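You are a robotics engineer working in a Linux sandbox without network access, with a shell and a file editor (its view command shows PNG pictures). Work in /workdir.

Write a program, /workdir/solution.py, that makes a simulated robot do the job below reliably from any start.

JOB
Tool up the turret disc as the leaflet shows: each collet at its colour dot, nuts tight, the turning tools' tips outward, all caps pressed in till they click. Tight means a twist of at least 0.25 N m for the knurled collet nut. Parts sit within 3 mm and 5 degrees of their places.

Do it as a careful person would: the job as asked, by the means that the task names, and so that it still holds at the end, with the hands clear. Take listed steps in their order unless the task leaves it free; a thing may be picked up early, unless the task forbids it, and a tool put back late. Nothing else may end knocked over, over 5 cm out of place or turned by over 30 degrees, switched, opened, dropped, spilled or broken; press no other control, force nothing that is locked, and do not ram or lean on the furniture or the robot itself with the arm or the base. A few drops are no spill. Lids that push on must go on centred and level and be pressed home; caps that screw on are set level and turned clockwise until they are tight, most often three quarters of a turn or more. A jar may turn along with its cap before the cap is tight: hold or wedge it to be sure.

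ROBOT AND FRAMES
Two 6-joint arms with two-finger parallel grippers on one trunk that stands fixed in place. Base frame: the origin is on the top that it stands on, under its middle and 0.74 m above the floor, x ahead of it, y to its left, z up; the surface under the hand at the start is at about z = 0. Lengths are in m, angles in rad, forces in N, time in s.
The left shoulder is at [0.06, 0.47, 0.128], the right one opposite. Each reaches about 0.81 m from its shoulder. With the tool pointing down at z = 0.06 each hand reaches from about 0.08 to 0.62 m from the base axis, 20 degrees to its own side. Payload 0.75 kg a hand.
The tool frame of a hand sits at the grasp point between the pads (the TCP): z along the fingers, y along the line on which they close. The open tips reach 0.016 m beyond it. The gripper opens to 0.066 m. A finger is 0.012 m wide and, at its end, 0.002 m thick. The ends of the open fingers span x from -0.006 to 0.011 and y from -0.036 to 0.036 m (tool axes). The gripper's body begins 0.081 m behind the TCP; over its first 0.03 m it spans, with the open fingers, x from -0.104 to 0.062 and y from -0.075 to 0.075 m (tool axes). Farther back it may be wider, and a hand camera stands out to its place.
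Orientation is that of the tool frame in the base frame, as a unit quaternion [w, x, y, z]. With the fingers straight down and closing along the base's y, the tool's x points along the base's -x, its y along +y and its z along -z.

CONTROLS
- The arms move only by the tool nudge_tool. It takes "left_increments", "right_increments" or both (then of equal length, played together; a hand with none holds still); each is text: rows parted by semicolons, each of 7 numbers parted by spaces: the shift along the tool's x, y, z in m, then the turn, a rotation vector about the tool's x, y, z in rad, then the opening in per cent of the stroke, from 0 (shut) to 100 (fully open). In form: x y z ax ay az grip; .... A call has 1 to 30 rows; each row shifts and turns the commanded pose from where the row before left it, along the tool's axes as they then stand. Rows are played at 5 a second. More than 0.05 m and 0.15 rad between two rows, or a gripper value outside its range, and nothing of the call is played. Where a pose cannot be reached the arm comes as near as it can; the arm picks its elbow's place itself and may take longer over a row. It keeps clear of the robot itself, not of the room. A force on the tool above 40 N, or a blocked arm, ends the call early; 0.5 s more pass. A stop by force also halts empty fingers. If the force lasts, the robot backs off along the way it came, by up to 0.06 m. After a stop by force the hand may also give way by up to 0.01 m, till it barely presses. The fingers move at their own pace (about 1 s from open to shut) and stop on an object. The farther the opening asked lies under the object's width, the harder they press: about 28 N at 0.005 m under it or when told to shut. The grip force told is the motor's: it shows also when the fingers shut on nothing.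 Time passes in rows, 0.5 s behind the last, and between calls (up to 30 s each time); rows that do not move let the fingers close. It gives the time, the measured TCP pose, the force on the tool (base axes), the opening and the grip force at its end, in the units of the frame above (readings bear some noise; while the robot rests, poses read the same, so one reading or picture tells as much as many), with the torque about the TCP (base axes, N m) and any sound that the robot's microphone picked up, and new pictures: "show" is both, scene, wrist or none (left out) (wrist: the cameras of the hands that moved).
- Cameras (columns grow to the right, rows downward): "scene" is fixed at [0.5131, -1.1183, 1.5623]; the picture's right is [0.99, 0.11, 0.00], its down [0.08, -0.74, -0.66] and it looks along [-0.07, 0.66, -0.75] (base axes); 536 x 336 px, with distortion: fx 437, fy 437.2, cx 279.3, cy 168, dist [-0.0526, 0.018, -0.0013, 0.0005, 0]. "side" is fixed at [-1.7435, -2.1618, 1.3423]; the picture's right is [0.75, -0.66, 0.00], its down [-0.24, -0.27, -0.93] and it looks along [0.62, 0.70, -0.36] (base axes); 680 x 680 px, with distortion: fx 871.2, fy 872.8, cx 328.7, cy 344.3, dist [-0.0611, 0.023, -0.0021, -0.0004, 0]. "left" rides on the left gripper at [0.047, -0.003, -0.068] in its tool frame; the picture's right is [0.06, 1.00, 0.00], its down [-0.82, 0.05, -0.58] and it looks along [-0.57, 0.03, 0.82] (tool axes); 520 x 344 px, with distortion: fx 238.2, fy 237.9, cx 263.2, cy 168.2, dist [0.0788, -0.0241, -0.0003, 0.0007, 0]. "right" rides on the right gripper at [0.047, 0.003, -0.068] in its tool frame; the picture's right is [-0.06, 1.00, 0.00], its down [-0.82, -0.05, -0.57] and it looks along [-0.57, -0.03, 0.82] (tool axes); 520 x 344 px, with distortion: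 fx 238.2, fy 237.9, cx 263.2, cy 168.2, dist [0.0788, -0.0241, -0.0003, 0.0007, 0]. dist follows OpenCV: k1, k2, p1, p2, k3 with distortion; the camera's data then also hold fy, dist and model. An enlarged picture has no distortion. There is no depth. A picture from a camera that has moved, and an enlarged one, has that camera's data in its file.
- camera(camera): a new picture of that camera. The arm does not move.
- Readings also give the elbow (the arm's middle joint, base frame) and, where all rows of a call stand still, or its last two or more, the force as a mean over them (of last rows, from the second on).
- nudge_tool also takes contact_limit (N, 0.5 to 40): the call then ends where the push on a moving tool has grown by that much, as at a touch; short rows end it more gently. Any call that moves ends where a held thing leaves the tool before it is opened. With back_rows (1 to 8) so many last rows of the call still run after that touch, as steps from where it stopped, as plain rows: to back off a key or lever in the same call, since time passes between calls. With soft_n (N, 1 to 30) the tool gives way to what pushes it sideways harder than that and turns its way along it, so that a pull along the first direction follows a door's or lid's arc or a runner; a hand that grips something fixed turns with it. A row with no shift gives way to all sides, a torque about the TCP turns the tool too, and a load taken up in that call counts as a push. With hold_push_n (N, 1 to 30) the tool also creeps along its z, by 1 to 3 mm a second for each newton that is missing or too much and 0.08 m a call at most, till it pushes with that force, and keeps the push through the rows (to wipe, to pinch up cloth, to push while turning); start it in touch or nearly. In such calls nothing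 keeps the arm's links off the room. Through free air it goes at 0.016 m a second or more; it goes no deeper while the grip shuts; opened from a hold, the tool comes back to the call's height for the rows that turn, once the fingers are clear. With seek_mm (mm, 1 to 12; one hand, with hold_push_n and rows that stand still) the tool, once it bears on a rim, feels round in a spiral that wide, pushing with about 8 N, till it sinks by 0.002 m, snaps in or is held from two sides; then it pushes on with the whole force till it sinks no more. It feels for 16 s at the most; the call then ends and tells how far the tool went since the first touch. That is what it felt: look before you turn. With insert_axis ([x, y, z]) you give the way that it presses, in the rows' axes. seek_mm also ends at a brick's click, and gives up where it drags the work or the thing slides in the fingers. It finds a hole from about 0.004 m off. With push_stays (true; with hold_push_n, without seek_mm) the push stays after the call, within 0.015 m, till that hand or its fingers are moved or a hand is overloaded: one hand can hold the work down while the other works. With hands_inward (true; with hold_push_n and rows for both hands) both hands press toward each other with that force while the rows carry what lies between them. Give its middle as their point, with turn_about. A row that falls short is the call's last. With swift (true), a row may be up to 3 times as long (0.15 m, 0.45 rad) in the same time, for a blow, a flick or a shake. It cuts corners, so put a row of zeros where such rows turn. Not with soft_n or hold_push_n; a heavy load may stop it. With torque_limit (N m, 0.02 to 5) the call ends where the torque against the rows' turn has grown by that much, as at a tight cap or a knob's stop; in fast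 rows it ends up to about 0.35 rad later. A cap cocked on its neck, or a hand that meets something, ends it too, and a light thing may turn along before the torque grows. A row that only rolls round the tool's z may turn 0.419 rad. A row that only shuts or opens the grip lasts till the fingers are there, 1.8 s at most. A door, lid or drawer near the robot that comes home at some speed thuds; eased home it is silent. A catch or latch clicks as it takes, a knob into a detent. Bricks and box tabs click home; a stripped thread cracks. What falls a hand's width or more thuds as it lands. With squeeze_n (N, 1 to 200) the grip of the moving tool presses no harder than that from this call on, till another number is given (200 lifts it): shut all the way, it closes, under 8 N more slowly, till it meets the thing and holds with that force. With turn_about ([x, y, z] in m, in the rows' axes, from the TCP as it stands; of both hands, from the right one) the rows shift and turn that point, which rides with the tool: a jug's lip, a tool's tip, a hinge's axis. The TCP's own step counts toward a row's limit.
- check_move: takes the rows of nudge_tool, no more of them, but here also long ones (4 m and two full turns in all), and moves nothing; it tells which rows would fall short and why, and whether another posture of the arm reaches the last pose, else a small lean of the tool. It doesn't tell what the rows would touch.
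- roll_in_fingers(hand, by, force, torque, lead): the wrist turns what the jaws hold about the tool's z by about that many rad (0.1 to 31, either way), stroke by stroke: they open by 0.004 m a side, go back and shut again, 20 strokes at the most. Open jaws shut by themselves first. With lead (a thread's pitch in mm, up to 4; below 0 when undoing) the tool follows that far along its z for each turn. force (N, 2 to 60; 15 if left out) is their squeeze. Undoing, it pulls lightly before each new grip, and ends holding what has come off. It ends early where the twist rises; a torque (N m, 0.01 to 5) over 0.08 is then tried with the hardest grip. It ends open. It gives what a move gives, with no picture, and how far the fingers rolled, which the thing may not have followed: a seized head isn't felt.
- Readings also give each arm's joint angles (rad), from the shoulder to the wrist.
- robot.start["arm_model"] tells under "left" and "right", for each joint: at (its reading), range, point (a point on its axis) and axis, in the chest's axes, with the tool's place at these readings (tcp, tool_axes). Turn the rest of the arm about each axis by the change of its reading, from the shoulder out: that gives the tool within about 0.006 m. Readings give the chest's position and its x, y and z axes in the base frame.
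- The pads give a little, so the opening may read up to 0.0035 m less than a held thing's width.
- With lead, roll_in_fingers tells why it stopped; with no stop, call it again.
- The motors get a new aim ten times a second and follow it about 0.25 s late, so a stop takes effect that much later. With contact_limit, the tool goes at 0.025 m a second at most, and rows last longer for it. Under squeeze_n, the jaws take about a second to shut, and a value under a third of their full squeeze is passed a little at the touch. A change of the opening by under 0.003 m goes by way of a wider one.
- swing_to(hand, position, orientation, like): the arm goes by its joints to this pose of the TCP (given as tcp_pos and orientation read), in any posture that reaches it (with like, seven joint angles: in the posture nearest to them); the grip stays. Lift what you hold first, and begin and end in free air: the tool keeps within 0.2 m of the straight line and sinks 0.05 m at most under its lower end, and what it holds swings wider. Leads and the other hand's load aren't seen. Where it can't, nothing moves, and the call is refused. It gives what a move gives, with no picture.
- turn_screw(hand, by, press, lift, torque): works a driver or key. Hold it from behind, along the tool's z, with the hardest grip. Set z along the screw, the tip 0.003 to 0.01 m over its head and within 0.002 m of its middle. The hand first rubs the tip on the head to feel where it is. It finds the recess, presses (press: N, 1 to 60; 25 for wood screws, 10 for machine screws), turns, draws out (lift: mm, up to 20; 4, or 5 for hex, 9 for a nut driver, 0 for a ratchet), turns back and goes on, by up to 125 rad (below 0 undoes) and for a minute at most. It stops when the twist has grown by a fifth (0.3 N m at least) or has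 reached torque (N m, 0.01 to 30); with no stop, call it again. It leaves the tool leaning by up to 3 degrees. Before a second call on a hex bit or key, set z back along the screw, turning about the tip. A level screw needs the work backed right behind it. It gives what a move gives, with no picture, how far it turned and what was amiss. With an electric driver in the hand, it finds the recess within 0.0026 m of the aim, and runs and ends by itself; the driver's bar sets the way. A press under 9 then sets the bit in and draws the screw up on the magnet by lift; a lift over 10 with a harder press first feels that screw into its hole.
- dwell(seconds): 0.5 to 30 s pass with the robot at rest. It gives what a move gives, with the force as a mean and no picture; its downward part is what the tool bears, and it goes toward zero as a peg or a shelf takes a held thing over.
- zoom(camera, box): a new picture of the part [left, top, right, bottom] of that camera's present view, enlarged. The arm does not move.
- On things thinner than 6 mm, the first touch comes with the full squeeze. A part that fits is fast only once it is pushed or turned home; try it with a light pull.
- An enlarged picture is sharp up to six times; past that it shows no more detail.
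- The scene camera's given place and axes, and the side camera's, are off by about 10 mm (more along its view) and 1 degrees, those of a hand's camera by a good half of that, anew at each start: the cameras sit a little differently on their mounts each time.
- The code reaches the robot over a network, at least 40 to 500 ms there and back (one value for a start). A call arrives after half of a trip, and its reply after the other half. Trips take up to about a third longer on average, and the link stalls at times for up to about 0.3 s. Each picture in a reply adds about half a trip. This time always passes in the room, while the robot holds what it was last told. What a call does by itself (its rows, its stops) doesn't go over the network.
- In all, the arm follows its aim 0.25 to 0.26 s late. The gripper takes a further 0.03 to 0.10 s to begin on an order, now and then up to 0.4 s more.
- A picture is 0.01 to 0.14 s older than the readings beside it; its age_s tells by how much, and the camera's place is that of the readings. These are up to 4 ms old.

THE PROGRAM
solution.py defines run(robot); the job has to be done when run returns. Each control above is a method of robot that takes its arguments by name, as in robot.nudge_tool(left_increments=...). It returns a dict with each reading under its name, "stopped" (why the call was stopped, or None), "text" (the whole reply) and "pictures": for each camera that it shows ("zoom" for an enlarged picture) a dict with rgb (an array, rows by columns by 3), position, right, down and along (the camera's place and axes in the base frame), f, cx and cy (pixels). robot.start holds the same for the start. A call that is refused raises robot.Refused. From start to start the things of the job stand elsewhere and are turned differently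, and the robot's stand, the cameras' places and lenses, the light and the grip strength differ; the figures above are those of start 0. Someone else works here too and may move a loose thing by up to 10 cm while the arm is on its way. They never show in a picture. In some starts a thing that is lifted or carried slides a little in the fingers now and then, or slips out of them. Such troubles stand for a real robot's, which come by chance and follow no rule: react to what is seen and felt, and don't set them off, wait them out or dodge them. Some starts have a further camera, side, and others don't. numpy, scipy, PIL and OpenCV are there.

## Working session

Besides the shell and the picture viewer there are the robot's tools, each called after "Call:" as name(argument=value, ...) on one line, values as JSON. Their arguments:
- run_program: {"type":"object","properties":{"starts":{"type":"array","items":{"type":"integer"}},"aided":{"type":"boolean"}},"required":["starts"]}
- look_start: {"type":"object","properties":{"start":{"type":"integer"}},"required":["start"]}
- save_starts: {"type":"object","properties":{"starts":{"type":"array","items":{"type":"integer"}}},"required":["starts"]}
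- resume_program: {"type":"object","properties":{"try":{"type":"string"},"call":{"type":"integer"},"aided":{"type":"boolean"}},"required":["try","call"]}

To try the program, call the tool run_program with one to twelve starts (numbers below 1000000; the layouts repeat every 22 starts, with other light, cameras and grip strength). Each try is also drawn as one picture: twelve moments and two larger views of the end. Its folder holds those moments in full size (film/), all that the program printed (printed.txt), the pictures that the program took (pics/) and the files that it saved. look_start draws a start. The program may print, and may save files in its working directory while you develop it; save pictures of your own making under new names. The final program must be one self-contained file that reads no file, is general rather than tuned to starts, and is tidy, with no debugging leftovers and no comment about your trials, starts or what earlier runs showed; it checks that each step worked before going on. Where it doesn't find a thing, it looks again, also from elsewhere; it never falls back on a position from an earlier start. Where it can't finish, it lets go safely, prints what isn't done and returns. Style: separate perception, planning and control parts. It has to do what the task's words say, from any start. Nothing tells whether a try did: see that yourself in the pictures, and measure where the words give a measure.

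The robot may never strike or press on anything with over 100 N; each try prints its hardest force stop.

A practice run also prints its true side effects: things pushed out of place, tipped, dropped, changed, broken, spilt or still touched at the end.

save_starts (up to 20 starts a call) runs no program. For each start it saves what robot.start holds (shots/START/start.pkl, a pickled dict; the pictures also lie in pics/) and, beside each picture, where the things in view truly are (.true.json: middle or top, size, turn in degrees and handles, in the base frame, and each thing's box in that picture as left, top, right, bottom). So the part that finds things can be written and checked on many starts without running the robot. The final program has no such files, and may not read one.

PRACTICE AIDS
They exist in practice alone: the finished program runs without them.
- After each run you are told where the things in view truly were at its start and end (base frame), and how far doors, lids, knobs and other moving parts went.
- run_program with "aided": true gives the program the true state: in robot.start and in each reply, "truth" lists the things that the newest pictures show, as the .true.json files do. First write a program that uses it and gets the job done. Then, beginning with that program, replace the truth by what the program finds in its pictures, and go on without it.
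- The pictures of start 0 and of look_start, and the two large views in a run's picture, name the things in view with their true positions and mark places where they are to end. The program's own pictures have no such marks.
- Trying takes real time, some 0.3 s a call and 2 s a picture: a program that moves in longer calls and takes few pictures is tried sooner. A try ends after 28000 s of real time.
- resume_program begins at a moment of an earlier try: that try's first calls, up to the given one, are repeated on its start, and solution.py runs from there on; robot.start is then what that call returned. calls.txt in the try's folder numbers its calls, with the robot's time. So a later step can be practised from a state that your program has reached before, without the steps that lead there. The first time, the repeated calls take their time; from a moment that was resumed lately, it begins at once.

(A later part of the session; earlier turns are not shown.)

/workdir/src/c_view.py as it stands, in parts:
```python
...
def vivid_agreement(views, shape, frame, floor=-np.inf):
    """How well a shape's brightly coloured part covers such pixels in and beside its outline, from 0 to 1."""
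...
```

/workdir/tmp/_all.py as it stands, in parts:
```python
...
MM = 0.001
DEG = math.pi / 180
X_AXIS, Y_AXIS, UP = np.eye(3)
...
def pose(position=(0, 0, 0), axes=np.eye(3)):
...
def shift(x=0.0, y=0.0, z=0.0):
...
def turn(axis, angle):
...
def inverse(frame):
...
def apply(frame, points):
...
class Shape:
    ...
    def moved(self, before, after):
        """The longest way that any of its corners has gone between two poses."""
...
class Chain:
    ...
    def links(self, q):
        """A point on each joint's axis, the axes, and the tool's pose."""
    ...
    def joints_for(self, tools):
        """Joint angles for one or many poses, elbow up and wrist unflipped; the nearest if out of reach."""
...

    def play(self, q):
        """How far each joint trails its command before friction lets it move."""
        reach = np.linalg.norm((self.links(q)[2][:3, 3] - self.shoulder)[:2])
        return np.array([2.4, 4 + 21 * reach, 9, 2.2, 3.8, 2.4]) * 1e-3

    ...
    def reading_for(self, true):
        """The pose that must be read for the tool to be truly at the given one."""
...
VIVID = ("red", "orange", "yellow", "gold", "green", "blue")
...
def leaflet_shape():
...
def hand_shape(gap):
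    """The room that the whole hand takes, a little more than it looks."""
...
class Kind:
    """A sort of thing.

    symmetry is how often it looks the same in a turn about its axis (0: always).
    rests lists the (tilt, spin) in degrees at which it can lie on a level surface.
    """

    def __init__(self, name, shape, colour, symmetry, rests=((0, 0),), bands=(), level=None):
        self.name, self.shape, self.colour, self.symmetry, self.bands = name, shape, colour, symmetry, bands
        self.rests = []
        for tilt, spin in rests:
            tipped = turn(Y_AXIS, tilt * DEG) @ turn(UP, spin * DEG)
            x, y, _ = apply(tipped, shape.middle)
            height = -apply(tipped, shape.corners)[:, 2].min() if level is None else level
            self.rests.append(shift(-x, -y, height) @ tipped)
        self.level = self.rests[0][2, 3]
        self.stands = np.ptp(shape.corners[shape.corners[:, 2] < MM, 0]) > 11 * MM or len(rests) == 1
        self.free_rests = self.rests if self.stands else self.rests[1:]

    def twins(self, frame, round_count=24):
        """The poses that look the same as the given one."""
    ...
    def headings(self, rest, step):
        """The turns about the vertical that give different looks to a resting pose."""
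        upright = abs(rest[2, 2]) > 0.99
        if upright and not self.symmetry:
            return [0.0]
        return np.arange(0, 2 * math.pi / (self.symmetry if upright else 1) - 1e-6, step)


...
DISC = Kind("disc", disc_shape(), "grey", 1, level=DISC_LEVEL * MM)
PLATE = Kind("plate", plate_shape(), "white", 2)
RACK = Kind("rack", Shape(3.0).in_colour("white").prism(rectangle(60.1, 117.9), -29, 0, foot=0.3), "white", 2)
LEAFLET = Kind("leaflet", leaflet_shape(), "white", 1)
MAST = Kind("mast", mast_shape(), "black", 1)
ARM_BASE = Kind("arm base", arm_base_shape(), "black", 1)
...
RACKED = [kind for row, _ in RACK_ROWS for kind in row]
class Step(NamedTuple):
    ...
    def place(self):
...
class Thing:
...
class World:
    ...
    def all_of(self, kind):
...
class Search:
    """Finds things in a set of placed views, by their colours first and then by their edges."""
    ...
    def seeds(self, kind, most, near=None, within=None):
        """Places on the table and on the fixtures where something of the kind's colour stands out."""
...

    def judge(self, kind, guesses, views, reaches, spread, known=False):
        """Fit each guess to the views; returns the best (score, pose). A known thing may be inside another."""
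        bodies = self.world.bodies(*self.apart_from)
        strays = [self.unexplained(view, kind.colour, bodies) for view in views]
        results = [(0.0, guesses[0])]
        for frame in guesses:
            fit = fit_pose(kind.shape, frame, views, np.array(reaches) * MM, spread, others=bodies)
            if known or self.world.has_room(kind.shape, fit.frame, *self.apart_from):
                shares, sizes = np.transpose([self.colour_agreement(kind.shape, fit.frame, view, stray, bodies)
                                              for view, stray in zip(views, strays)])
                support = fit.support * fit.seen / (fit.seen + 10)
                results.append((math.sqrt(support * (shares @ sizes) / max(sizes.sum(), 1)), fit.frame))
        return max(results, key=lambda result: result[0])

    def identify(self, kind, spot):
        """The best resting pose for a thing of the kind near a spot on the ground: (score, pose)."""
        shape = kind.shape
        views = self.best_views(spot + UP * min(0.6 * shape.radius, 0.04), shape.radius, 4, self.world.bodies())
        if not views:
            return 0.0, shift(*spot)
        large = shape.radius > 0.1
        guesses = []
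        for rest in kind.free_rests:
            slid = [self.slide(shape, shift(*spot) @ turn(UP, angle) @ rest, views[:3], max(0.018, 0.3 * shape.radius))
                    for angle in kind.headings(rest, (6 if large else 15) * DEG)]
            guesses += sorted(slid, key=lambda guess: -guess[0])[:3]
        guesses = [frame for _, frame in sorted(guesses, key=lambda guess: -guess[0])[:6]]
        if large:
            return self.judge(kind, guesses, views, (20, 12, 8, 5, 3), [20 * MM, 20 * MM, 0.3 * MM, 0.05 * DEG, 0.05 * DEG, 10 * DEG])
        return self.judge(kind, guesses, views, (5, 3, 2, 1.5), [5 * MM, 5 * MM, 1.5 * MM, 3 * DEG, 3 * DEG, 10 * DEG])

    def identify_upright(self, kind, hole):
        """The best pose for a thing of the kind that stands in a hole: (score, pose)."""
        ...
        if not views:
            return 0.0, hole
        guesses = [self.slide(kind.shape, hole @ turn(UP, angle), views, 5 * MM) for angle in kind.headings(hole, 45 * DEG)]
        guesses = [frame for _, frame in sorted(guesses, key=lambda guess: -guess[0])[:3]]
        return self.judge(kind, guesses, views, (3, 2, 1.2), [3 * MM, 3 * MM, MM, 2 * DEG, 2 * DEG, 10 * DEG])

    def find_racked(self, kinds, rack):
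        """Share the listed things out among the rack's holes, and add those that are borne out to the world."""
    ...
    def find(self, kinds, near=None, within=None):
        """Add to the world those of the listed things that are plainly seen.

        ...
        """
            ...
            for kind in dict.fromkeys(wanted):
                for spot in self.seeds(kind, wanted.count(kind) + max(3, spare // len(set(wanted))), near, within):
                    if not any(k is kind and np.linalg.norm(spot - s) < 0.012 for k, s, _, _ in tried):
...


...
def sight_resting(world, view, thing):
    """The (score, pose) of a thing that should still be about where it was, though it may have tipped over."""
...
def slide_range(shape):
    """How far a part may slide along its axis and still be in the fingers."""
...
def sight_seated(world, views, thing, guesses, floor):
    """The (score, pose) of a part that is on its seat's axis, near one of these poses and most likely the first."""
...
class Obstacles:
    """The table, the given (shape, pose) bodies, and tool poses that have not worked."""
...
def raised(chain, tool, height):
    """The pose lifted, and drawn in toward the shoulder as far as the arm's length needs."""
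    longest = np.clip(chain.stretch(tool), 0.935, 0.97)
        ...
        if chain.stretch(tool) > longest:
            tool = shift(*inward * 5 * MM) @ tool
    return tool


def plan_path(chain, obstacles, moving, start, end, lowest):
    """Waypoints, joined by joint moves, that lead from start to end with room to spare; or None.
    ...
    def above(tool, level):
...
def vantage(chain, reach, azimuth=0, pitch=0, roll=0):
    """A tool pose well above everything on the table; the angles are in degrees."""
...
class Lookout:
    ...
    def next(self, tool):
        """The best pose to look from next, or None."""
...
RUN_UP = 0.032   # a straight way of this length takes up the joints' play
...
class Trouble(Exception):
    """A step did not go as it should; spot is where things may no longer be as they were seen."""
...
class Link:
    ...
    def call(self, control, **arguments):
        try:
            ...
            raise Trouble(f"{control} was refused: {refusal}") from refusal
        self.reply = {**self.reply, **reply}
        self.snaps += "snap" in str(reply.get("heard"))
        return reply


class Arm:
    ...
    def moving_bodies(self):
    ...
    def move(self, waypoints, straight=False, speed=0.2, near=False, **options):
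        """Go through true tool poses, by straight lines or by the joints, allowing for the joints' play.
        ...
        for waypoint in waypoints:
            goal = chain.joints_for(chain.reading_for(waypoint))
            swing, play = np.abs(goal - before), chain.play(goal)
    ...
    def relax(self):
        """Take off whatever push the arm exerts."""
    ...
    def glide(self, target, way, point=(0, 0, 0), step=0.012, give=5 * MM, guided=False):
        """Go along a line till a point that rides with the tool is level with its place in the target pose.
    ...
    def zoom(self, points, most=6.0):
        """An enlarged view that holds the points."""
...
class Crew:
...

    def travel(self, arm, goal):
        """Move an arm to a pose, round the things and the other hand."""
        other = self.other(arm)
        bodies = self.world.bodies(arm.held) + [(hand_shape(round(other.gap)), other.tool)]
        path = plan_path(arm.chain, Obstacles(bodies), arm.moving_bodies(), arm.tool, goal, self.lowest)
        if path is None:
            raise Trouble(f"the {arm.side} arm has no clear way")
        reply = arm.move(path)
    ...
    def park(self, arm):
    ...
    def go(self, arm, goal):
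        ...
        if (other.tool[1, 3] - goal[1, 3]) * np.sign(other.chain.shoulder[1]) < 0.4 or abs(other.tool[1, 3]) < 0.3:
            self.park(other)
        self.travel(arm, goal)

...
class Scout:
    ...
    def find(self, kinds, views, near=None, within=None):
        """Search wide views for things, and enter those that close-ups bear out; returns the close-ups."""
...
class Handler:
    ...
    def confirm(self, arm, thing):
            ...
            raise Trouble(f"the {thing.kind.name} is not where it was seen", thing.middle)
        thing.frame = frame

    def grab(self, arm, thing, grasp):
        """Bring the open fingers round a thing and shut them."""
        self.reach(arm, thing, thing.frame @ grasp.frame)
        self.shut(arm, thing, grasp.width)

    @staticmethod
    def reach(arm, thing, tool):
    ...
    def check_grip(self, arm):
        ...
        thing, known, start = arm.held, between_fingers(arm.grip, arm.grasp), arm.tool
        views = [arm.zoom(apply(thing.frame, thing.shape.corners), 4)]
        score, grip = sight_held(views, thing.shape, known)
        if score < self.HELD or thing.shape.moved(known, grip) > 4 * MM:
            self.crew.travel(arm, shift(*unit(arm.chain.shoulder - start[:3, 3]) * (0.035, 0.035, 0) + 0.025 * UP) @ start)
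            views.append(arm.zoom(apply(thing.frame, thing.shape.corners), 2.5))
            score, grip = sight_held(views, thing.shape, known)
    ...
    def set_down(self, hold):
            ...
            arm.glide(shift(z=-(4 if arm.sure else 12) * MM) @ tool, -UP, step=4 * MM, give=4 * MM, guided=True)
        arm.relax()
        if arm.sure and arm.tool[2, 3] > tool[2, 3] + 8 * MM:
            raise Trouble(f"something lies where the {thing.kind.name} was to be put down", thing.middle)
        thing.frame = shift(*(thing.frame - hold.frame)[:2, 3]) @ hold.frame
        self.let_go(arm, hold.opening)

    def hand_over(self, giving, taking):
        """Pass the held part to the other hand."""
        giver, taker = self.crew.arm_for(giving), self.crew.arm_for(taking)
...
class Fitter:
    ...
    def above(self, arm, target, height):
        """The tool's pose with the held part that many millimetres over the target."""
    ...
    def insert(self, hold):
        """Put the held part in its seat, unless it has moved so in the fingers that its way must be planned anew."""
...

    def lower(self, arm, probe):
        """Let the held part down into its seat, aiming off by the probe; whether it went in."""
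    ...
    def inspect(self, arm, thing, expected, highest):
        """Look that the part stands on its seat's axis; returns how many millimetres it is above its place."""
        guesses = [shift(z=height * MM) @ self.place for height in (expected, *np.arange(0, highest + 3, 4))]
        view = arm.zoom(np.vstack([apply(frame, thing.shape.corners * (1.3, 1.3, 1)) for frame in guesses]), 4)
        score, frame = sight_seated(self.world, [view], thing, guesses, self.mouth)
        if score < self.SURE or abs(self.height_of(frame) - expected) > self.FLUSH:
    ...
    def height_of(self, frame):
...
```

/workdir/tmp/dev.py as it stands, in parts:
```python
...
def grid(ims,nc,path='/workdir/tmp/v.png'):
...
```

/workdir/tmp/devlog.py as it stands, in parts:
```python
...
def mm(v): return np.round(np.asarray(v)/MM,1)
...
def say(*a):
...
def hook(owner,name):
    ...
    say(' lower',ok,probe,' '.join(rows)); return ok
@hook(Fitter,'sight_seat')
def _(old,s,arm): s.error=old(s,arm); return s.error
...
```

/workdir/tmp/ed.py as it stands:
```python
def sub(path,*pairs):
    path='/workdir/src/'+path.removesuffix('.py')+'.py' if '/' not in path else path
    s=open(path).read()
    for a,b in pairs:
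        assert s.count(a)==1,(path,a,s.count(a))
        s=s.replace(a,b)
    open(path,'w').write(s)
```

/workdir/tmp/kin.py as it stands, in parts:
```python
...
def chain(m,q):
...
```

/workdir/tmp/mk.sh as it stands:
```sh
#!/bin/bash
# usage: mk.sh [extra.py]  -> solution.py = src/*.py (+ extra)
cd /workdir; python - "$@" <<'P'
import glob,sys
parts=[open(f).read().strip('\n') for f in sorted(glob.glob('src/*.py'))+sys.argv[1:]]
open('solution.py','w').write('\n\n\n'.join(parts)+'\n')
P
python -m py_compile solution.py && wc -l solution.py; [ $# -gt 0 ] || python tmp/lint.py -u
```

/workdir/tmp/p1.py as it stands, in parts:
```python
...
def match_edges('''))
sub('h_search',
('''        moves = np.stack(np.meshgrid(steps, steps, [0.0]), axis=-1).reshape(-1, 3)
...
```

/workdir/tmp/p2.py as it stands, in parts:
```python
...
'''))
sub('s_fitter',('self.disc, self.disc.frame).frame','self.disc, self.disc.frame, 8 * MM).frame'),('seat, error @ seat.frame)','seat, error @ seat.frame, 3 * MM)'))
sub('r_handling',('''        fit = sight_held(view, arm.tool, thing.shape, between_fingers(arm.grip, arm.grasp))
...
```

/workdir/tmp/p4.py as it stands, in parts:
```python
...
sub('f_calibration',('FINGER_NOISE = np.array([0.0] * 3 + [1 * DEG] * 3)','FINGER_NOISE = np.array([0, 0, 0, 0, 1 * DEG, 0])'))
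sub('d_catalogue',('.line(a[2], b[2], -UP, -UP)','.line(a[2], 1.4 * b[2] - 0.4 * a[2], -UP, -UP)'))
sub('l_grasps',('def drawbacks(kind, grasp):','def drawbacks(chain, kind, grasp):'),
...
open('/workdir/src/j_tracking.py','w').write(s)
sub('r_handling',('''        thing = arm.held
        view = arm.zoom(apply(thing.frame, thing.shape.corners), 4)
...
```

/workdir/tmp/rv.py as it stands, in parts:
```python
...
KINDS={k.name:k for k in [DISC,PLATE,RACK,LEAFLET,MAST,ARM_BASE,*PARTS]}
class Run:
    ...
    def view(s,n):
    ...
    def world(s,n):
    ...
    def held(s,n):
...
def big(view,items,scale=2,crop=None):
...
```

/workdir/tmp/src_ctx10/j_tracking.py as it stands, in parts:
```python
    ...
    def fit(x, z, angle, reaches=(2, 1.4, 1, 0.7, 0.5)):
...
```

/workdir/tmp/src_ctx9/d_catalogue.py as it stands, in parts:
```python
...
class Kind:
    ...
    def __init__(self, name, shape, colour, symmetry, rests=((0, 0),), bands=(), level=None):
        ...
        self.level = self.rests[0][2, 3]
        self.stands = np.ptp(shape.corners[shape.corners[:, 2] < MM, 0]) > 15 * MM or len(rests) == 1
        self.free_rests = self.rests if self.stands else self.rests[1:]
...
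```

```bash
cd /workdir && python - <<'E'
import sys; sys.path.insert(0,'tmp')
from ed import sub
sub('d_catalogue',
('''    rests lists the (tilt, spin) in degrees at which it can lie on a level surface.
''','''    rests lists the (tilt, spin) in degrees at which it can lie on a level surface; the first is upright,
    which a slender part keeps only in a hole. swing is the range of headings that it may have.
'''),
('''bands=(), level=None):''','''bands=(), level=None, swing=2 * math.pi):'''),
('''        self.rests = []
''','''        self.rests, self.swing = [], swing
'''),
('''0]) > 11 * MM or len(rests) == 1''','''0]) > 15 * MM or len(rests) == 1'''),
('''        return np.arange(0, 2 * math.pi / (self.symmetry if upright else 1) - 1e-6, step)''',
'''        span = self.swing / (self.symmetry if upright else 1)
        return np.arange(-span / 2, span / 2 - 1e-6, step)'''),
('''leaflet_shape(), "white", 1)''','''leaflet_shape(), "white", 1, swing=60 * DEG)'''))
sub('h_search',
('''    def judge(self, kind''','''    def tip_agreement(self, kind, frame, views):
        """A factor, at most 1, for how well a dull part's bright tip is where the pose puts it."""
        return 1.0 if kind.colour in VIVID else min(1.0, 0.55 + vivid_agreement(views, kind.shape, frame, self.floor))

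    def judge(self, kind'''),
('''                results.append((math.sqrt(support * (shares @ sizes) / max(sizes.sum(), 1)), fit.frame))''',
'''                score = math.sqrt(support * (shares @ sizes) / max(sizes.sum(), 1))
                results.append((score * self.tip_agreement(kind, fit.frame, views), fit.frame))'''),
('''            guesses += sorted(slid, key=lambda guess: -guess[0])[:3]
''','''            slid = [(score * self.tip_agreement(kind, frame, views[:2]), frame) for score, frame in slid]
            guesses += sorted(slid, key=lambda guess: -guess[0])[:3]
'''),
('''        guesses = [frame for _, frame in sorted(guesses, key=lambda guess: -guess[0])[:3]]
''','''        guesses = [frame for _, frame in sorted(guesses, key=lambda guess: -guess[0] * self.tip_agreement(kind, guess[1], views))[:3]]
'''),
('''                for spot in self.seeds(kind, wanted.count(kind) + max(3, spare // len(set(wanted))), near, within):''',
'''                more = max(7 if kind.shape.radius > 0.1 else 3, spare // len(set(wanted)))
                for spot in self.seeds(kind, wanted.count(kind) + more, near, within):'''))
sub('b_kinematics',
('''    def play(self, q):''','''    def allowed(self, q):
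        """The nearest joint angles that stay short of the joints' ends."""
        return np.clip(q, self.limits[:, 0] + 0.06, self.limits[:, 1] - 0.06)

    def play(self, q):'''))
sub('k_clearance',
('''    """The pose lifted, and drawn in toward the shoulder as far as the arm's length needs."""''',
'''    """The pose lifted, and drawn in toward the shoulder or tilted as far as the arm's length and its joints need."""'''),
('''            tool = shift(*inward * 5 * MM) @ tool
    return tool''','''            tool = shift(*inward * 5 * MM) @ tool
    for _ in range(3):
        tool = pose(tool[:3, 3], chain.links(chain.allowed(chain.joints_for(tool)))[2][:3, :3])
    return tool'''))
sub('p_arm',
('''        self.reply = {**self.reply, **reply}
''','''        if "out of reach" in reply["text"] and not reply["stopped"]:
            reply = {**reply, "stopped": "a pose was out of reach"}
        self.reply = {**self.reply, **reply}
'''),
('''            goal = chain.joints_for(chain.reading_for(waypoint))''','''            goal = chain.allowed(chain.joints_for(chain.reading_for(waypoint)))'''),
('''    def travel(self, arm, goal):
        """Move an arm to a pose, round the things and the other hand."""
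        other = self.other(arm)
        bodies = self.world.bodies(arm.held) + [(hand_shape(round(other.gap)), other.tool)]
        path = plan_path(arm.chain, Obstacles(bodies), arm.moving_bodies(), arm.tool, goal, self.lowest)
        if path is None:
''','''    def path(self, arm, goal):
        other = self.other(arm)
        bodies = self.world.bodies(arm.held) + [(hand_shape(round(other.gap)), other.tool)]
        return plan_path(arm.chain, Obstacles(bodies), arm.moving_bodies(), arm.tool, goal, self.lowest)

    def travel(self, arm, goal):
        """Move an arm to a pose, round the things and the other hand."""
        path = self.path(arm, goal)
        if path is None:
'''),
('''            self.park(other)
        self.travel(arm, goal)''','''            if self.path(other, vantage(other.chain, 0.2)) is None:
                self.park(arm)
            self.park(other)
        self.travel(arm, goal)'''))
sub('r_handling',
('''        views = [arm.zoom(apply(thing.frame, thing.shape.corners), 4)]
        score, grip''','''        corners = apply(thing.frame, thing.shape.corners)
        views = [arm.zoom(np.vstack([corners, corners - UP * 0.8 * slide_range(thing.shape)]), 4)]
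        score, grip'''),
('''            views.append(arm.zoom(apply(thing.frame, thing.shape.corners), 2.5))''',
'''            corners = apply(thing.frame, thing.shape.corners)
            views.append(arm.zoom(np.vstack([corners, corners - UP * slide_range(thing.shape)]), 2.5))'''))
sub('s_fitter',
('''            arm.relax()
            arm.glide(self.above(arm, self.place, hover - 14), UP, step=0.014, give=0.03)
            arm.move([raised(arm.chain, self.above(arm, self.place, hover), RUN_UP)], straight=True, speed=0.1)
        else:''','''            arm.relax()
            off_mouth = abs(self.height_of(thing.frame) - step.entry) > 4.5
            self.lift(arm, hover)
            if off_mouth and not step.kind.stands:
                self.gauge(arm)
                self.lift(arm, hover)
                planned = arm.grip
        else:'''),
('''    def lower(self, arm, probe):''','''    def lift(self, arm, hover):
        """Draw the held part up out of the seat, to where a new attempt begins."""
        arm.glide(self.above(arm, self.place, max(hover - 14, self.height_of(arm.held.frame) + 8)), UP, step=0.014, give=0.03)
        arm.move([raised(arm.chain, self.above(arm, self.place, hover), RUN_UP)], straight=True, speed=0.1)

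    def gauge(self, arm):
        """Touch the rim of the seat with the held part's foot, to learn how far it has slid in the fingers."""
        rim, reach = shift(*arm.tool[:3, 1] * 5 * MM) @ self.place, slide_range(arm.held.shape) / MM
        arm.move([self.above(arm, rim, self.step.entry + reach + 6)], straight=True, speed=0.07)
        if not arm.glide(self.above(arm, rim, self.step.entry - reach), -UP, arm.grip[:3, 3], 5 * MM, 4 * MM):
            arm.grip = arm.grip @ shift(z=(self.step.entry - self.height_of(arm.held.frame)) * MM)
            arm.held.frame = arm.tool @ arm.grip

    def lower(self, arm, probe):'''),
('''        guesses = [shift(z=height * MM) @ self.place for height in (expected, *np.arange(0, highest + 3, 4))]
''','''        guesses = [shift(z=height * MM) @ self.place for height in (expected, *np.arange(0, highest + 3, 4))]
        guesses += [self.place @ turn(UP, angle * DEG) for angle in (90, 180, 270) if thing.kind.symmetry == 1]
'''),
('''        thing.frame = frame
        return self.height_of(frame)
''','''        thing.frame = frame
        if not self.faces_right(frame):
            raise Trouble(f"the {thing.kind.name} does not point outward")
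        return self.height_of(frame)

    def faces_right(self, frame):
        return self.step.kind.symmetry != 1 or frame[:3, 0] @ self.place[:3, 0] > 0.9
'''))
E
tmp/mk.sh | grep -v "unused local\|neighbors\|__str__"
cat > tmp/t103.py <<'E'
exec(open('/workdir/tmp/rv.py').read())
for r in sorted(glob.glob('/workdir/runs/03[79]_start*/log.pkl')):
    R=Run(r.split('/')[-2]); out=[]
    for f in R.D['fits']:
        if len(f)>3 and 'tool' in f[3] and f[0] in R.files:
            n=f[0]; v=R.view(n); W=R.world(n); k=KINDS[f[3]]; th=(W.all_of(k) or [Thing(k,f[2])])[0]; th.frame=f[2]
            if f[1]=='pre':
                sc,F=sight_resting(W,v,th); out.append('%s%d %.2f A%.2f%s'%(k.name[0],n,sc,vivid_agreement([v],k.shape,F),' MOVED %.0f'%(k.shape.moved(F,f[2])/MM) if k.shape.moved(F,f[2])>3*MM else ''))
            else:
                s=[sight_seated(W,[v],th,[f[2]@turn(UP,a*DEG)],f[2][2,3]+.024)[0] for a in (0,90,180,270)]; out.append('%sDONE%d '%(k.name[0],n)+'/'.join('%.2f'%x for x in s))
    if out: print(r.split('/')[-2][-3:],' | '.join(out))
E
python tmp/t103.py
```

```text
2963 solution.py
139 f1237 0.74 A0.81 | f1269 0.72 A0.73 | fDONE1335 0.44/0.10/0.16/0.12 | t1338 0.43 A0.76 | t1370 0.67 A1.00 MOVED 80 | t1372 0.64 A1.00 | t1374 0.72 A0.95 MOVED 36 | t1376 0.64 A0.84 | t1406 0.67 A0.81 | tDONE1443 0.70/0.25/0.21/0.24
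147 f1168 0.74 A0.83 | fDONE1201 0.58/0.14/0.20/0.15 | t1204 0.53 A0.79 | t1237 0.63 A1.00 | t1240 0.61 A0.37 | t1268 0.53 A0.49 | t1299 0.09 A0.03
148 f1268 0.65 A0.76 | fDONE1318 0.53/0.12/0.20/0.13 | t1320 0.50 A0.76 | t1353 0.64 A0.86 | tDONE1435 0.67/0.22/0.22/0.22
150 f1488 0.51 A0.81 | f1523 0.69 A0.74 | fDONE1559 0.40/0.10/0.15/0.10 | t1562 0.41 A0.71 | t1596 0.63 A1.00 MOVED 7 | t1598 0.59 A0.39 | t1627 0.65 A0.44 | t1880 0.65 A0.83 | tDONE1916 0.57/0.15/0.24/0.15
151 f1161 0.72 A0.81 | f1191 0.36 A0.07 MOVED 5 | f1194 0.38 A0.08 | fDONE1292 0.23/0.18/0.50/0.19 | fDONE1297 0.19/0.17/0.55/0.16 | t1300 0.44 A0.79 | t1330 0.80 A1.00 MOVED 83 | t1333 0.68 A0.64 MOVED 80 | t1943 0.13 A0.03 | t1962 0.65 A1.00 MOVED 90 | t1990 0.67 A0.42 MOVED 4 | t1992 0.76 A0.66 | t1994 0.50 A0.26
152 f1036 0.71 A0.80 | f1065 0.72 A0.75 | fDONE1101 0.53/0.16/0.18/0.19 | t1105 0.43 A0.76 | t1134 0.68 A0.86 | tDONE1171 0.65/0.23/0.21/0.23
153 f1384 0.77 A0.80 | fDONE1416 0.45/0.11/0.15/0.10 | fDONE1423 0.45/0.15/0.12/0.13 | t1426 0.41 A0.74 | t1459 0.57 A0.52 | tDONE1498 0.48/0.24/0.20/0.19 | tDONE1503 0.48/0.23/0.20/0.21
```

```bash
cd /workdir && cat > tmp/t104.py <<'E'
exec(open('/workdir/tmp/rv.py').read())
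ims=[]
for a in sys.argv[1:]:
    nm,n=a.split(':'); n=int(n); R=Run(glob.glob('/workdir/runs/0*_start'+nm)[-1].split('/')[-1] if len(nm)==3 else nm); f=next(f for f in R.D['fits'] if f[0]==n and f[1]=='pre')
    v=R.view(n); W=R.world(n); k=KINDS[f[3]]; th=(W.all_of(k) or [Thing(k,f[2])])[0]; th.frame=f[2]
    sc,F=Search(W,[v],th).identify(k,th.middle*(1,1,0)); print(a,'%.2f'%sc,vivid_agreement([v],k.shape,F))
    ims.append(big(v,[(k.shape,f[2]),(k.shape,F)],1.2))
grid(ims,2)
E
python tmp/t104.py 039_start151:1191 039_start151:1194 039_start147:1240 039_start151:1994
```

```text
039_start151:1191 0.45 0.08349036956607951
039_start151:1194 0.46 0.13492559069339247
039_start147:1240 0.68 0.39651367707616353
039_start151:1994 0.56 0.26080362471369367
```

View /workdir/tmp/v.png

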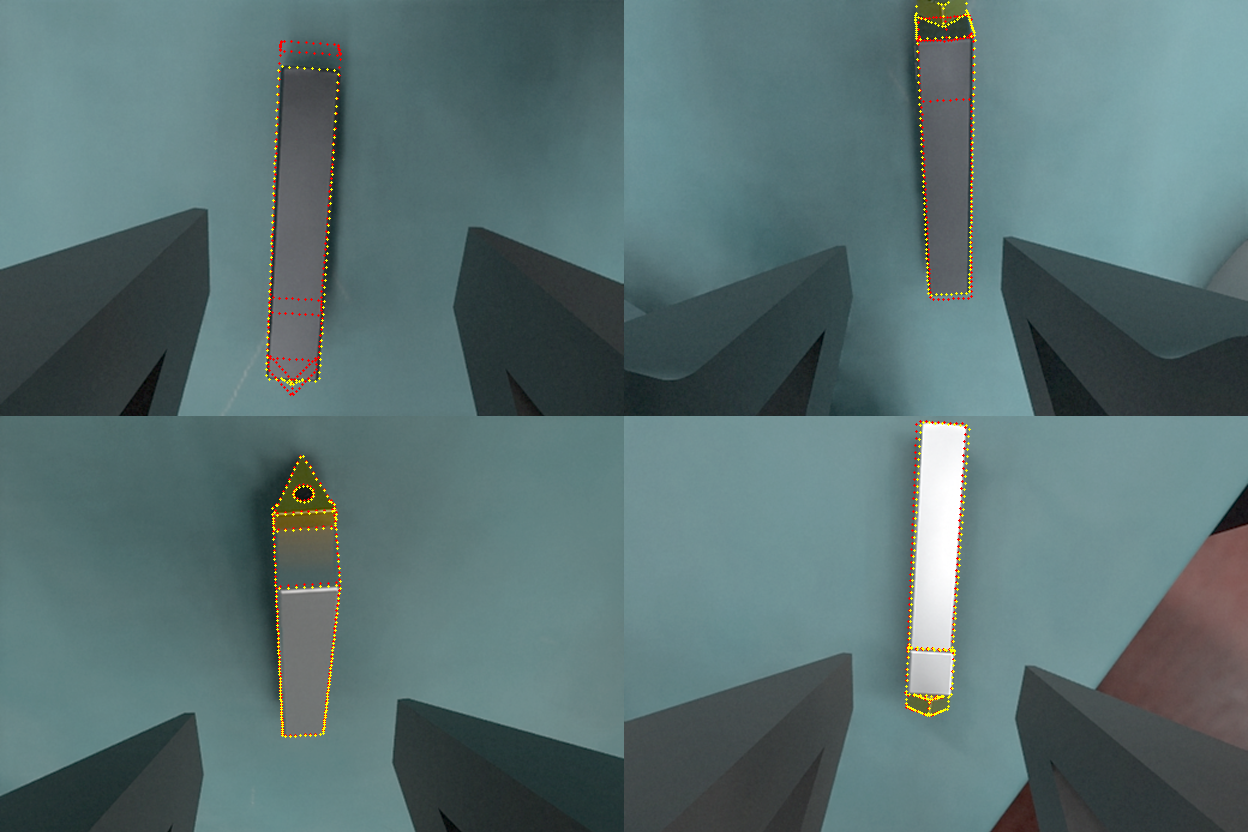

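```bash
cd /workdir && python - <<'E'
import sys; sys.path.insert(0,'tmp')
from ed import sub
sub('c_view',('''        yellow = (hue > 16) & (hue < 36) & (saturation > 110) & (value > 45)
        masks = {"table": table, "yellow": yellow, "gold": yellow, "brass": yellow,
''','''        golden = (hue > 16) & (hue < 52) & (saturation > 100) & (value > 30)
        masks = {"table": table, "gold": golden, "brass": golden,
                 "yellow": (hue > 16) & (hue < 36) & (saturation > 110) & (value > 45),
'''))
sub('j_tracking',('max(1.2 * score, Search.PLAIN)','max(1.2 * score, Search.LIKELY)'))
E
export OMP_NUM_THREADS=1; python tmp/t103.py | cut -c1-260 | sed -n '2p;5p' & (MIN=0 FROM=14 python tmp/t15.py 110 111 112 113 114 115 116 117 118 119 120 | grep "reamer\|tool" | grep -v " seat " | cut -c1-150 > tmp/o1.txt); MIN=0 FROM=14 python tmp/t15.py 121 122 123 124 125 126 127 128 129 130 131 | grep "reamer\|tool"| grep -v " seat " | cut -c1-150 > tmp/o2.txt; wait; cat tmp/o1.txt tmp/o2.txt
```

```text
147 f1168 0.74 A0.86 | fDONE1201 0.59/0.14/0.20/0.15 | t1204 0.53 A0.80 | t1237 0.63 A1.00 | t1240 0.71 A0.77 | t1268 0.53 A0.49 | t1299 0.40 A1.00 MOVED 91
151 f1161 0.72 A0.82 | f1191 0.46 A0.09 MOVED 32 | f1194 0.69 A0.87 MOVED 32 | fDONE1292 0.23/0.18/0.53/0.19 | fDONE1297 0.19/0.17/0.55/0.16 | t1300 0.44 A0.80 | t1330 0.80 A1.00 MOVED 83 | t1333 0.69 A0.52 MOVED 80 | t1943 0.13 A0.03 | t1962 0.61 A0.50 | t199
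  threading tool 5         d0.0 air 11.3 r p50 h35 w12 c1.4 s0.508 | r p50 h35 w12 c0.3 s0.755 | l p50 h60 w12 c0.4 s0.861  1+0s
  threading tool 5         d0.0 table 13.0 r p-70 h36 w12 c2.0 s0.704 | r p-70 h36 w12 c1.7 s0.637 | - up0.0 2+0s
  reamer 7                 d0.0 air 11.7 r p50 h37 w12 c0.6 s0.739 | r p50 h37 w12 c0.4 s0.874 | l p40 h67 w12 c0.4 s0.799  4+0s
  facing tool 1            d0.0 table 12.6 r p60 h56 w12 c3.0 s0.574 | r p60 h56 w12 c1.7 s0.727 | - up0.0 1+0s
  threading tool 5         d0.0 table 11.6 r p-70 h36 w12 c1.8 s0.865 | r p-70 h36 w12 c1.6 s0.872 | - up0.0 2+0s
  threading tool 5         d0.0 air 11.7 r p50 h35 w12 c1.8 s0.473 | r p50 h35 w12 c0.3 s0.755 | l p50 h60 w12 c0.4 s0.861  1+0s
  facing tool 1            d0.0 air 9.9 r p-30 h55 w12 c0.7 s0.878 | r p-30 h55 w12 c0.2 s0.773 | l p70 h36 w12 c0.2 s0.703  1+0s
  threading tool 5         d0.0 table 12.5 r p-70 h36 w12 c2.3 s0.514 | r p-70 h36 w12 c1.7 s0.751 | - up0.0 2+0s
  threading tool 5         d0.0 table 12.1 r p-70 h36 w12 c1.9 s0.855 | r p-70 h36 w12 c1.7 s0.750 | - up0.0 1+0s
  threading tool 5         d0.0 table 12.3 r p-70 h36 w12 c2.1 s0.635 | r p-70 h36 w12 c1.7 s0.750 | - up0.0 1+0s
  reamer 7                 d0.0 air 11.1 r p40 h67 w12 c0.4 s0.876 | r p40 h67 w12 c0.5 s0.641 | l p70 h46 w12 c0.2 s0.783  3+0s
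  facing tool 1            d0.0 air 12.5 r p15 h54 w12 c0.8 s0.885 | r p15 h54 w12 c1.2 s0.889 | l p70 h35 w12 c0.4 s0.772  1+0s
  threading tool 5         d0.0 air 10.6 r p50 h35 w12 c0.7 s0.550 | r p50 h35 w12 c0.3 s0.755 | l p50 h60 w12 c0.4 s0.861  1+0s
  facing tool 1            d0.0 air 11.7 r p5 h54 w12 c0.1 s0.902 | r p5 h54 w12 c0.4 s0.819 | l p80 h36 w12 c0.4 s0.856  0+0s
  threading tool 5         d0.0 table 11.9 r p-70 h36 w12 c2.2 s0.895 | r p-70 h36 w12 c1.6 s0.871 | - up0.0 1+0s
  facing tool 1            d0.0 table 11.5 r p60 h56 w12 c1.9 s0.529 | r p60 h56 w12 c1.7 s0.727 | - up0.0 2+0s
  threading tool 5         d0.0 table 11.8 r p-70 h36 w12 c2.0 s0.745 | r p-70 h36 w12 c1.7 s0.871 | - up0.0 1+0s
  threading tool 5         d0.0 table 13.1 r p-70 h36 w12 c3.3 s0.482 | r p-70 h36 w12 c1.7 s0.872 | - up0.0 2+0s
  threading tool 5         d0.0 air 10.6 r p50 h35 w12 c0.7 s0.483 | r p50 h35 w12 c0.3 s0.754 | l p50 h60 w12 c0.4 s0.861  1+0s
  reamer 7                 d0.0 air 11.0 r p50 h35 w12 c0.7 s0.734 | r p50 h35 w12 c0.4 s0.876 | l p40 h67 w12 c0.4 s0.800  3+0s
  facing tool 1            d0.0 table 11.3 r p60 h56 w12 c1.6 s0.596 | r p60 h56 w12 c1.7 s0.727 | - up0.0 2+0s
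  threading tool 5         d0.0 table 11.7 r p-70 h36 w12 c1.9 s0.766 | r p-70 h36 w12 c1.7 s0.871 | - up0.0 1+0s
  threading tool 5         d0.0 table 12.2 r p-70 h36 w12 c1.9 s0.761 | r p-70 h36 w12 c1.6 s0.695 | - up0.0 1+0s
  reamer 7                 d0.0 air 11.1 r p40 h67 w12 c0.4 s0.880 | r p40 h67 w12 c0.5 s0.641 | l p70 h46 w12 c0.2 s0.783  3+0s
  facing tool 1            d0.0 air 13.5 r p10 h54 w12 c0.7 s0.895 | r p10 h54 w12 c1.0 s0.915 | l p70 h35 w12 c0.4 s0.773  1+0s
  threading tool 5         d0.0 table 11.9 r p-70 h36 w12 c1.9 s0.798 | r p-70 h36 w12 c1.7 s0.796 | - up0.0 1+0s
  threading tool 5         d0.0 air 11.1 r p50 h35 w12 c1.3 s0.460 | r p50 h35 w12 c0.3 s0.755 | l p50 h60 w12 c0.4 s0.861  1+0s
  threading tool 5         d0.0 table 12.1 r p-70 h36 w12 c2.0 s0.732 | r p-70 h36 w12 c1.7 s0.750 | - up0.0 1+0s
  facing tool 1            d0.0 table 14.1 r p-60 h42 w12 c4.4 s0.638 | r p-60 h42 w12 c1.5 s0.786 | - up0.0 2+0s
  threading tool 5         d0.0 air 25.7 r p-40 h59 w12 c1.6 s0.736 | r p-40 h59 w12 c0.2 s0.845 | l p-60 h36 w12 c0.6 s0.694  2+0s
  reamer 7                 d0.0 air 12.2 r p50 h35 w12 c0.7 s0.811 | r p50 h35 w12 c0.4 s0.876 | l p40 h67 w12 c0.4 s0.800  5+0s
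  facing tool 1            d0.0 table 11.2 r p60 h56 w12 c1.5 s0.672 | r p60 h56 w12 c1.7 s0.695 | - up0.0 2+0s
  threading tool 5         d0.0 air 11.9 r p50 h35 w12 c1.6 s0.658 | r p50 h35 w12 c0.3 s0.755 | l p50 h60 w12 c0.4 s0.861  1+0s
  facing tool 1            d0.0 air 10.5 r p50 h35 w12 c0.6 s0.531 | r p50 h35 w12 c0.3 s0.755 | l p50 h56 w12 c0.4 s0.853  1+0s
  threading tool 5         d0.0 table 12.7 r p-70 h36 w12 c2.3 s0.473 | r p-70 h36 w12 c1.7 s0.694 | - up0.0 2+0s
  facing tool 1            d0.0 air 11.2 r p50 h35 w12 c1.4 s0.475 | r p50 h35 w12 c0.3 s0.755 | l p50 h56 w12 c0.4 s0.853  1+0s
  threading tool 5         d0.0 table 12.3 r p-70 h36 w12 c1.9 s0.646 | r p-70 h36 w12 c1.6 s0.694 | - up0.0 2+0s
  threading tool 5         d0.0 air 10.9 r p50 h35 w12 c0.6 s0.540 | r p50 h35 w12 c0.3 s0.755 | l p50 h60 w12 c0.4 s0.861  1+0s
```

```bash
cd /workdir && python - <<'E'
s=open('tmp/e15.py').read()
if "'gauge'" not in s:
    s=s.replace("@hook(Fitter,'sight_seat')","@hook(Fitter,'gauge')\ndef _(old,s,arm):\n    g=arm.grip; old(s,arm); say(' gauge',mm((inverse(g)@arm.grip)[:3,3]))\n@hook(Fitter,'sight_seat')")
    open('tmp/e15.py','w').write(s)
E
tmp/mk.sh | grep -v "unused local\|neighbors\|__str__"; tmp/mk.sh tmp/devlog.py tmp/e15.py; export OMP_NUM_THREADS=1; cat > tmp/t105.py <<'E'
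exec(open('/workdir/tmp/rv.py').read())
for name in sys.argv[1:]:
    R=Run(name); n=sorted(R.D['states'])[1]; full=R.world(n); W=R.world(n); W.things=[t for t in W.things if t.kind in (MAST,ARM_BASE,DISC)]; t0=time.time()
    wide=[R.view(k) for k in sorted(R.files) if k<n and R.log[k][1]=='camera'][:36]; close=[R.view(k) for k in sorted(R.files) if k<n and R.log[k][1]=='zoom']
    for k in (LEAFLET,PLATE,RACK): Search(W,wide).find([k])
    miss=lambda kinds:list((Counter(kinds)-Counter(t.kind for t in W.things)).elements())
    Search(W,close[:6]).find_racked(miss(RACKED),W.all_of(RACK)[0])
    print(name,[k.name for k in miss(RACKED)],[(t.kind.name,round(min(min(t.shape.moved(F,t.frame) for F in t.kind.twins(o.frame)) for o in full.all_of(t.kind))/MM)) for t in W.things[4:] if full.all_of(t.kind)],'%.0fs'%(time.time()-t0))
E
python tmp/t105.py 039_start149 039_start150 039_start151 & sleep 1; python tmp/t105.py 039_start152 039_start153 039_start147; wait
```

```text
2964 solution.py
3099 solution.py
039_start149 [] [('leaflet', 579), ('plate', 1), ('rack', 0), ('red collet', 1), ('yellow collet', 1), ('green collet', 2), ('spot drill', 0), ('twist drill', 0), ('reamer', 0), ('facing tool', 0), ('threading tool', 0)] 15s
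039_start150 [] [('leaflet', 2), ('plate', 0), ('rack', 0), ('red collet', 0), ('yellow collet', 0), ('green collet', 0), ('spot drill', 0), ('twist drill', 0), ('reamer', 0), ('facing tool', 0), ('threading tool', 0)] 14s
039_start151 [] [('leaflet', 3), ('plate', 1), ('rack', 0), ('red collet', 0), ('yellow collet', 0), ('green collet', 0), ('spot drill', 0), ('twist drill', 0), ('reamer', 0), ('facing tool', 0), ('threading tool', 0)] 14s
039_start152 [] [('leaflet', 0), ('plate', 1), ('rack', 0), ('red collet', 0), ('yellow collet', 0), ('green collet', 0), ('spot drill', 0), ('twist drill', 0), ('reamer', 0), ('facing tool', 0), ('threading tool', 0)] 14s
039_start153 [] [('leaflet', 2), ('plate', 0), ('rack', 2), ('red collet', 0), ('yellow collet', 1), ('green collet', 0), ('spot drill', 0), ('twist drill', 0), ('reamer', 0), ('facing tool', 0), ('threading tool', 0)] 14s
039_start147 [] [('leaflet', 1), ('plate', 1), ('rack', 0), ('red collet', 0), ('yellow collet', 0), ('green collet', 0), ('spot drill', 0), ('twist drill', 0), ('reamer', 0), ('facing tool', 1), ('threading tool', 2)] 14s
```

```bash
cd /workdir && tmp/mk.sh tmp/devlog.py tmp/e15.py | grep -v "unused local\|neighbors\|__str__"; wc -l solution.py
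```

```text
3099 solution.py
3099 solution.py
```

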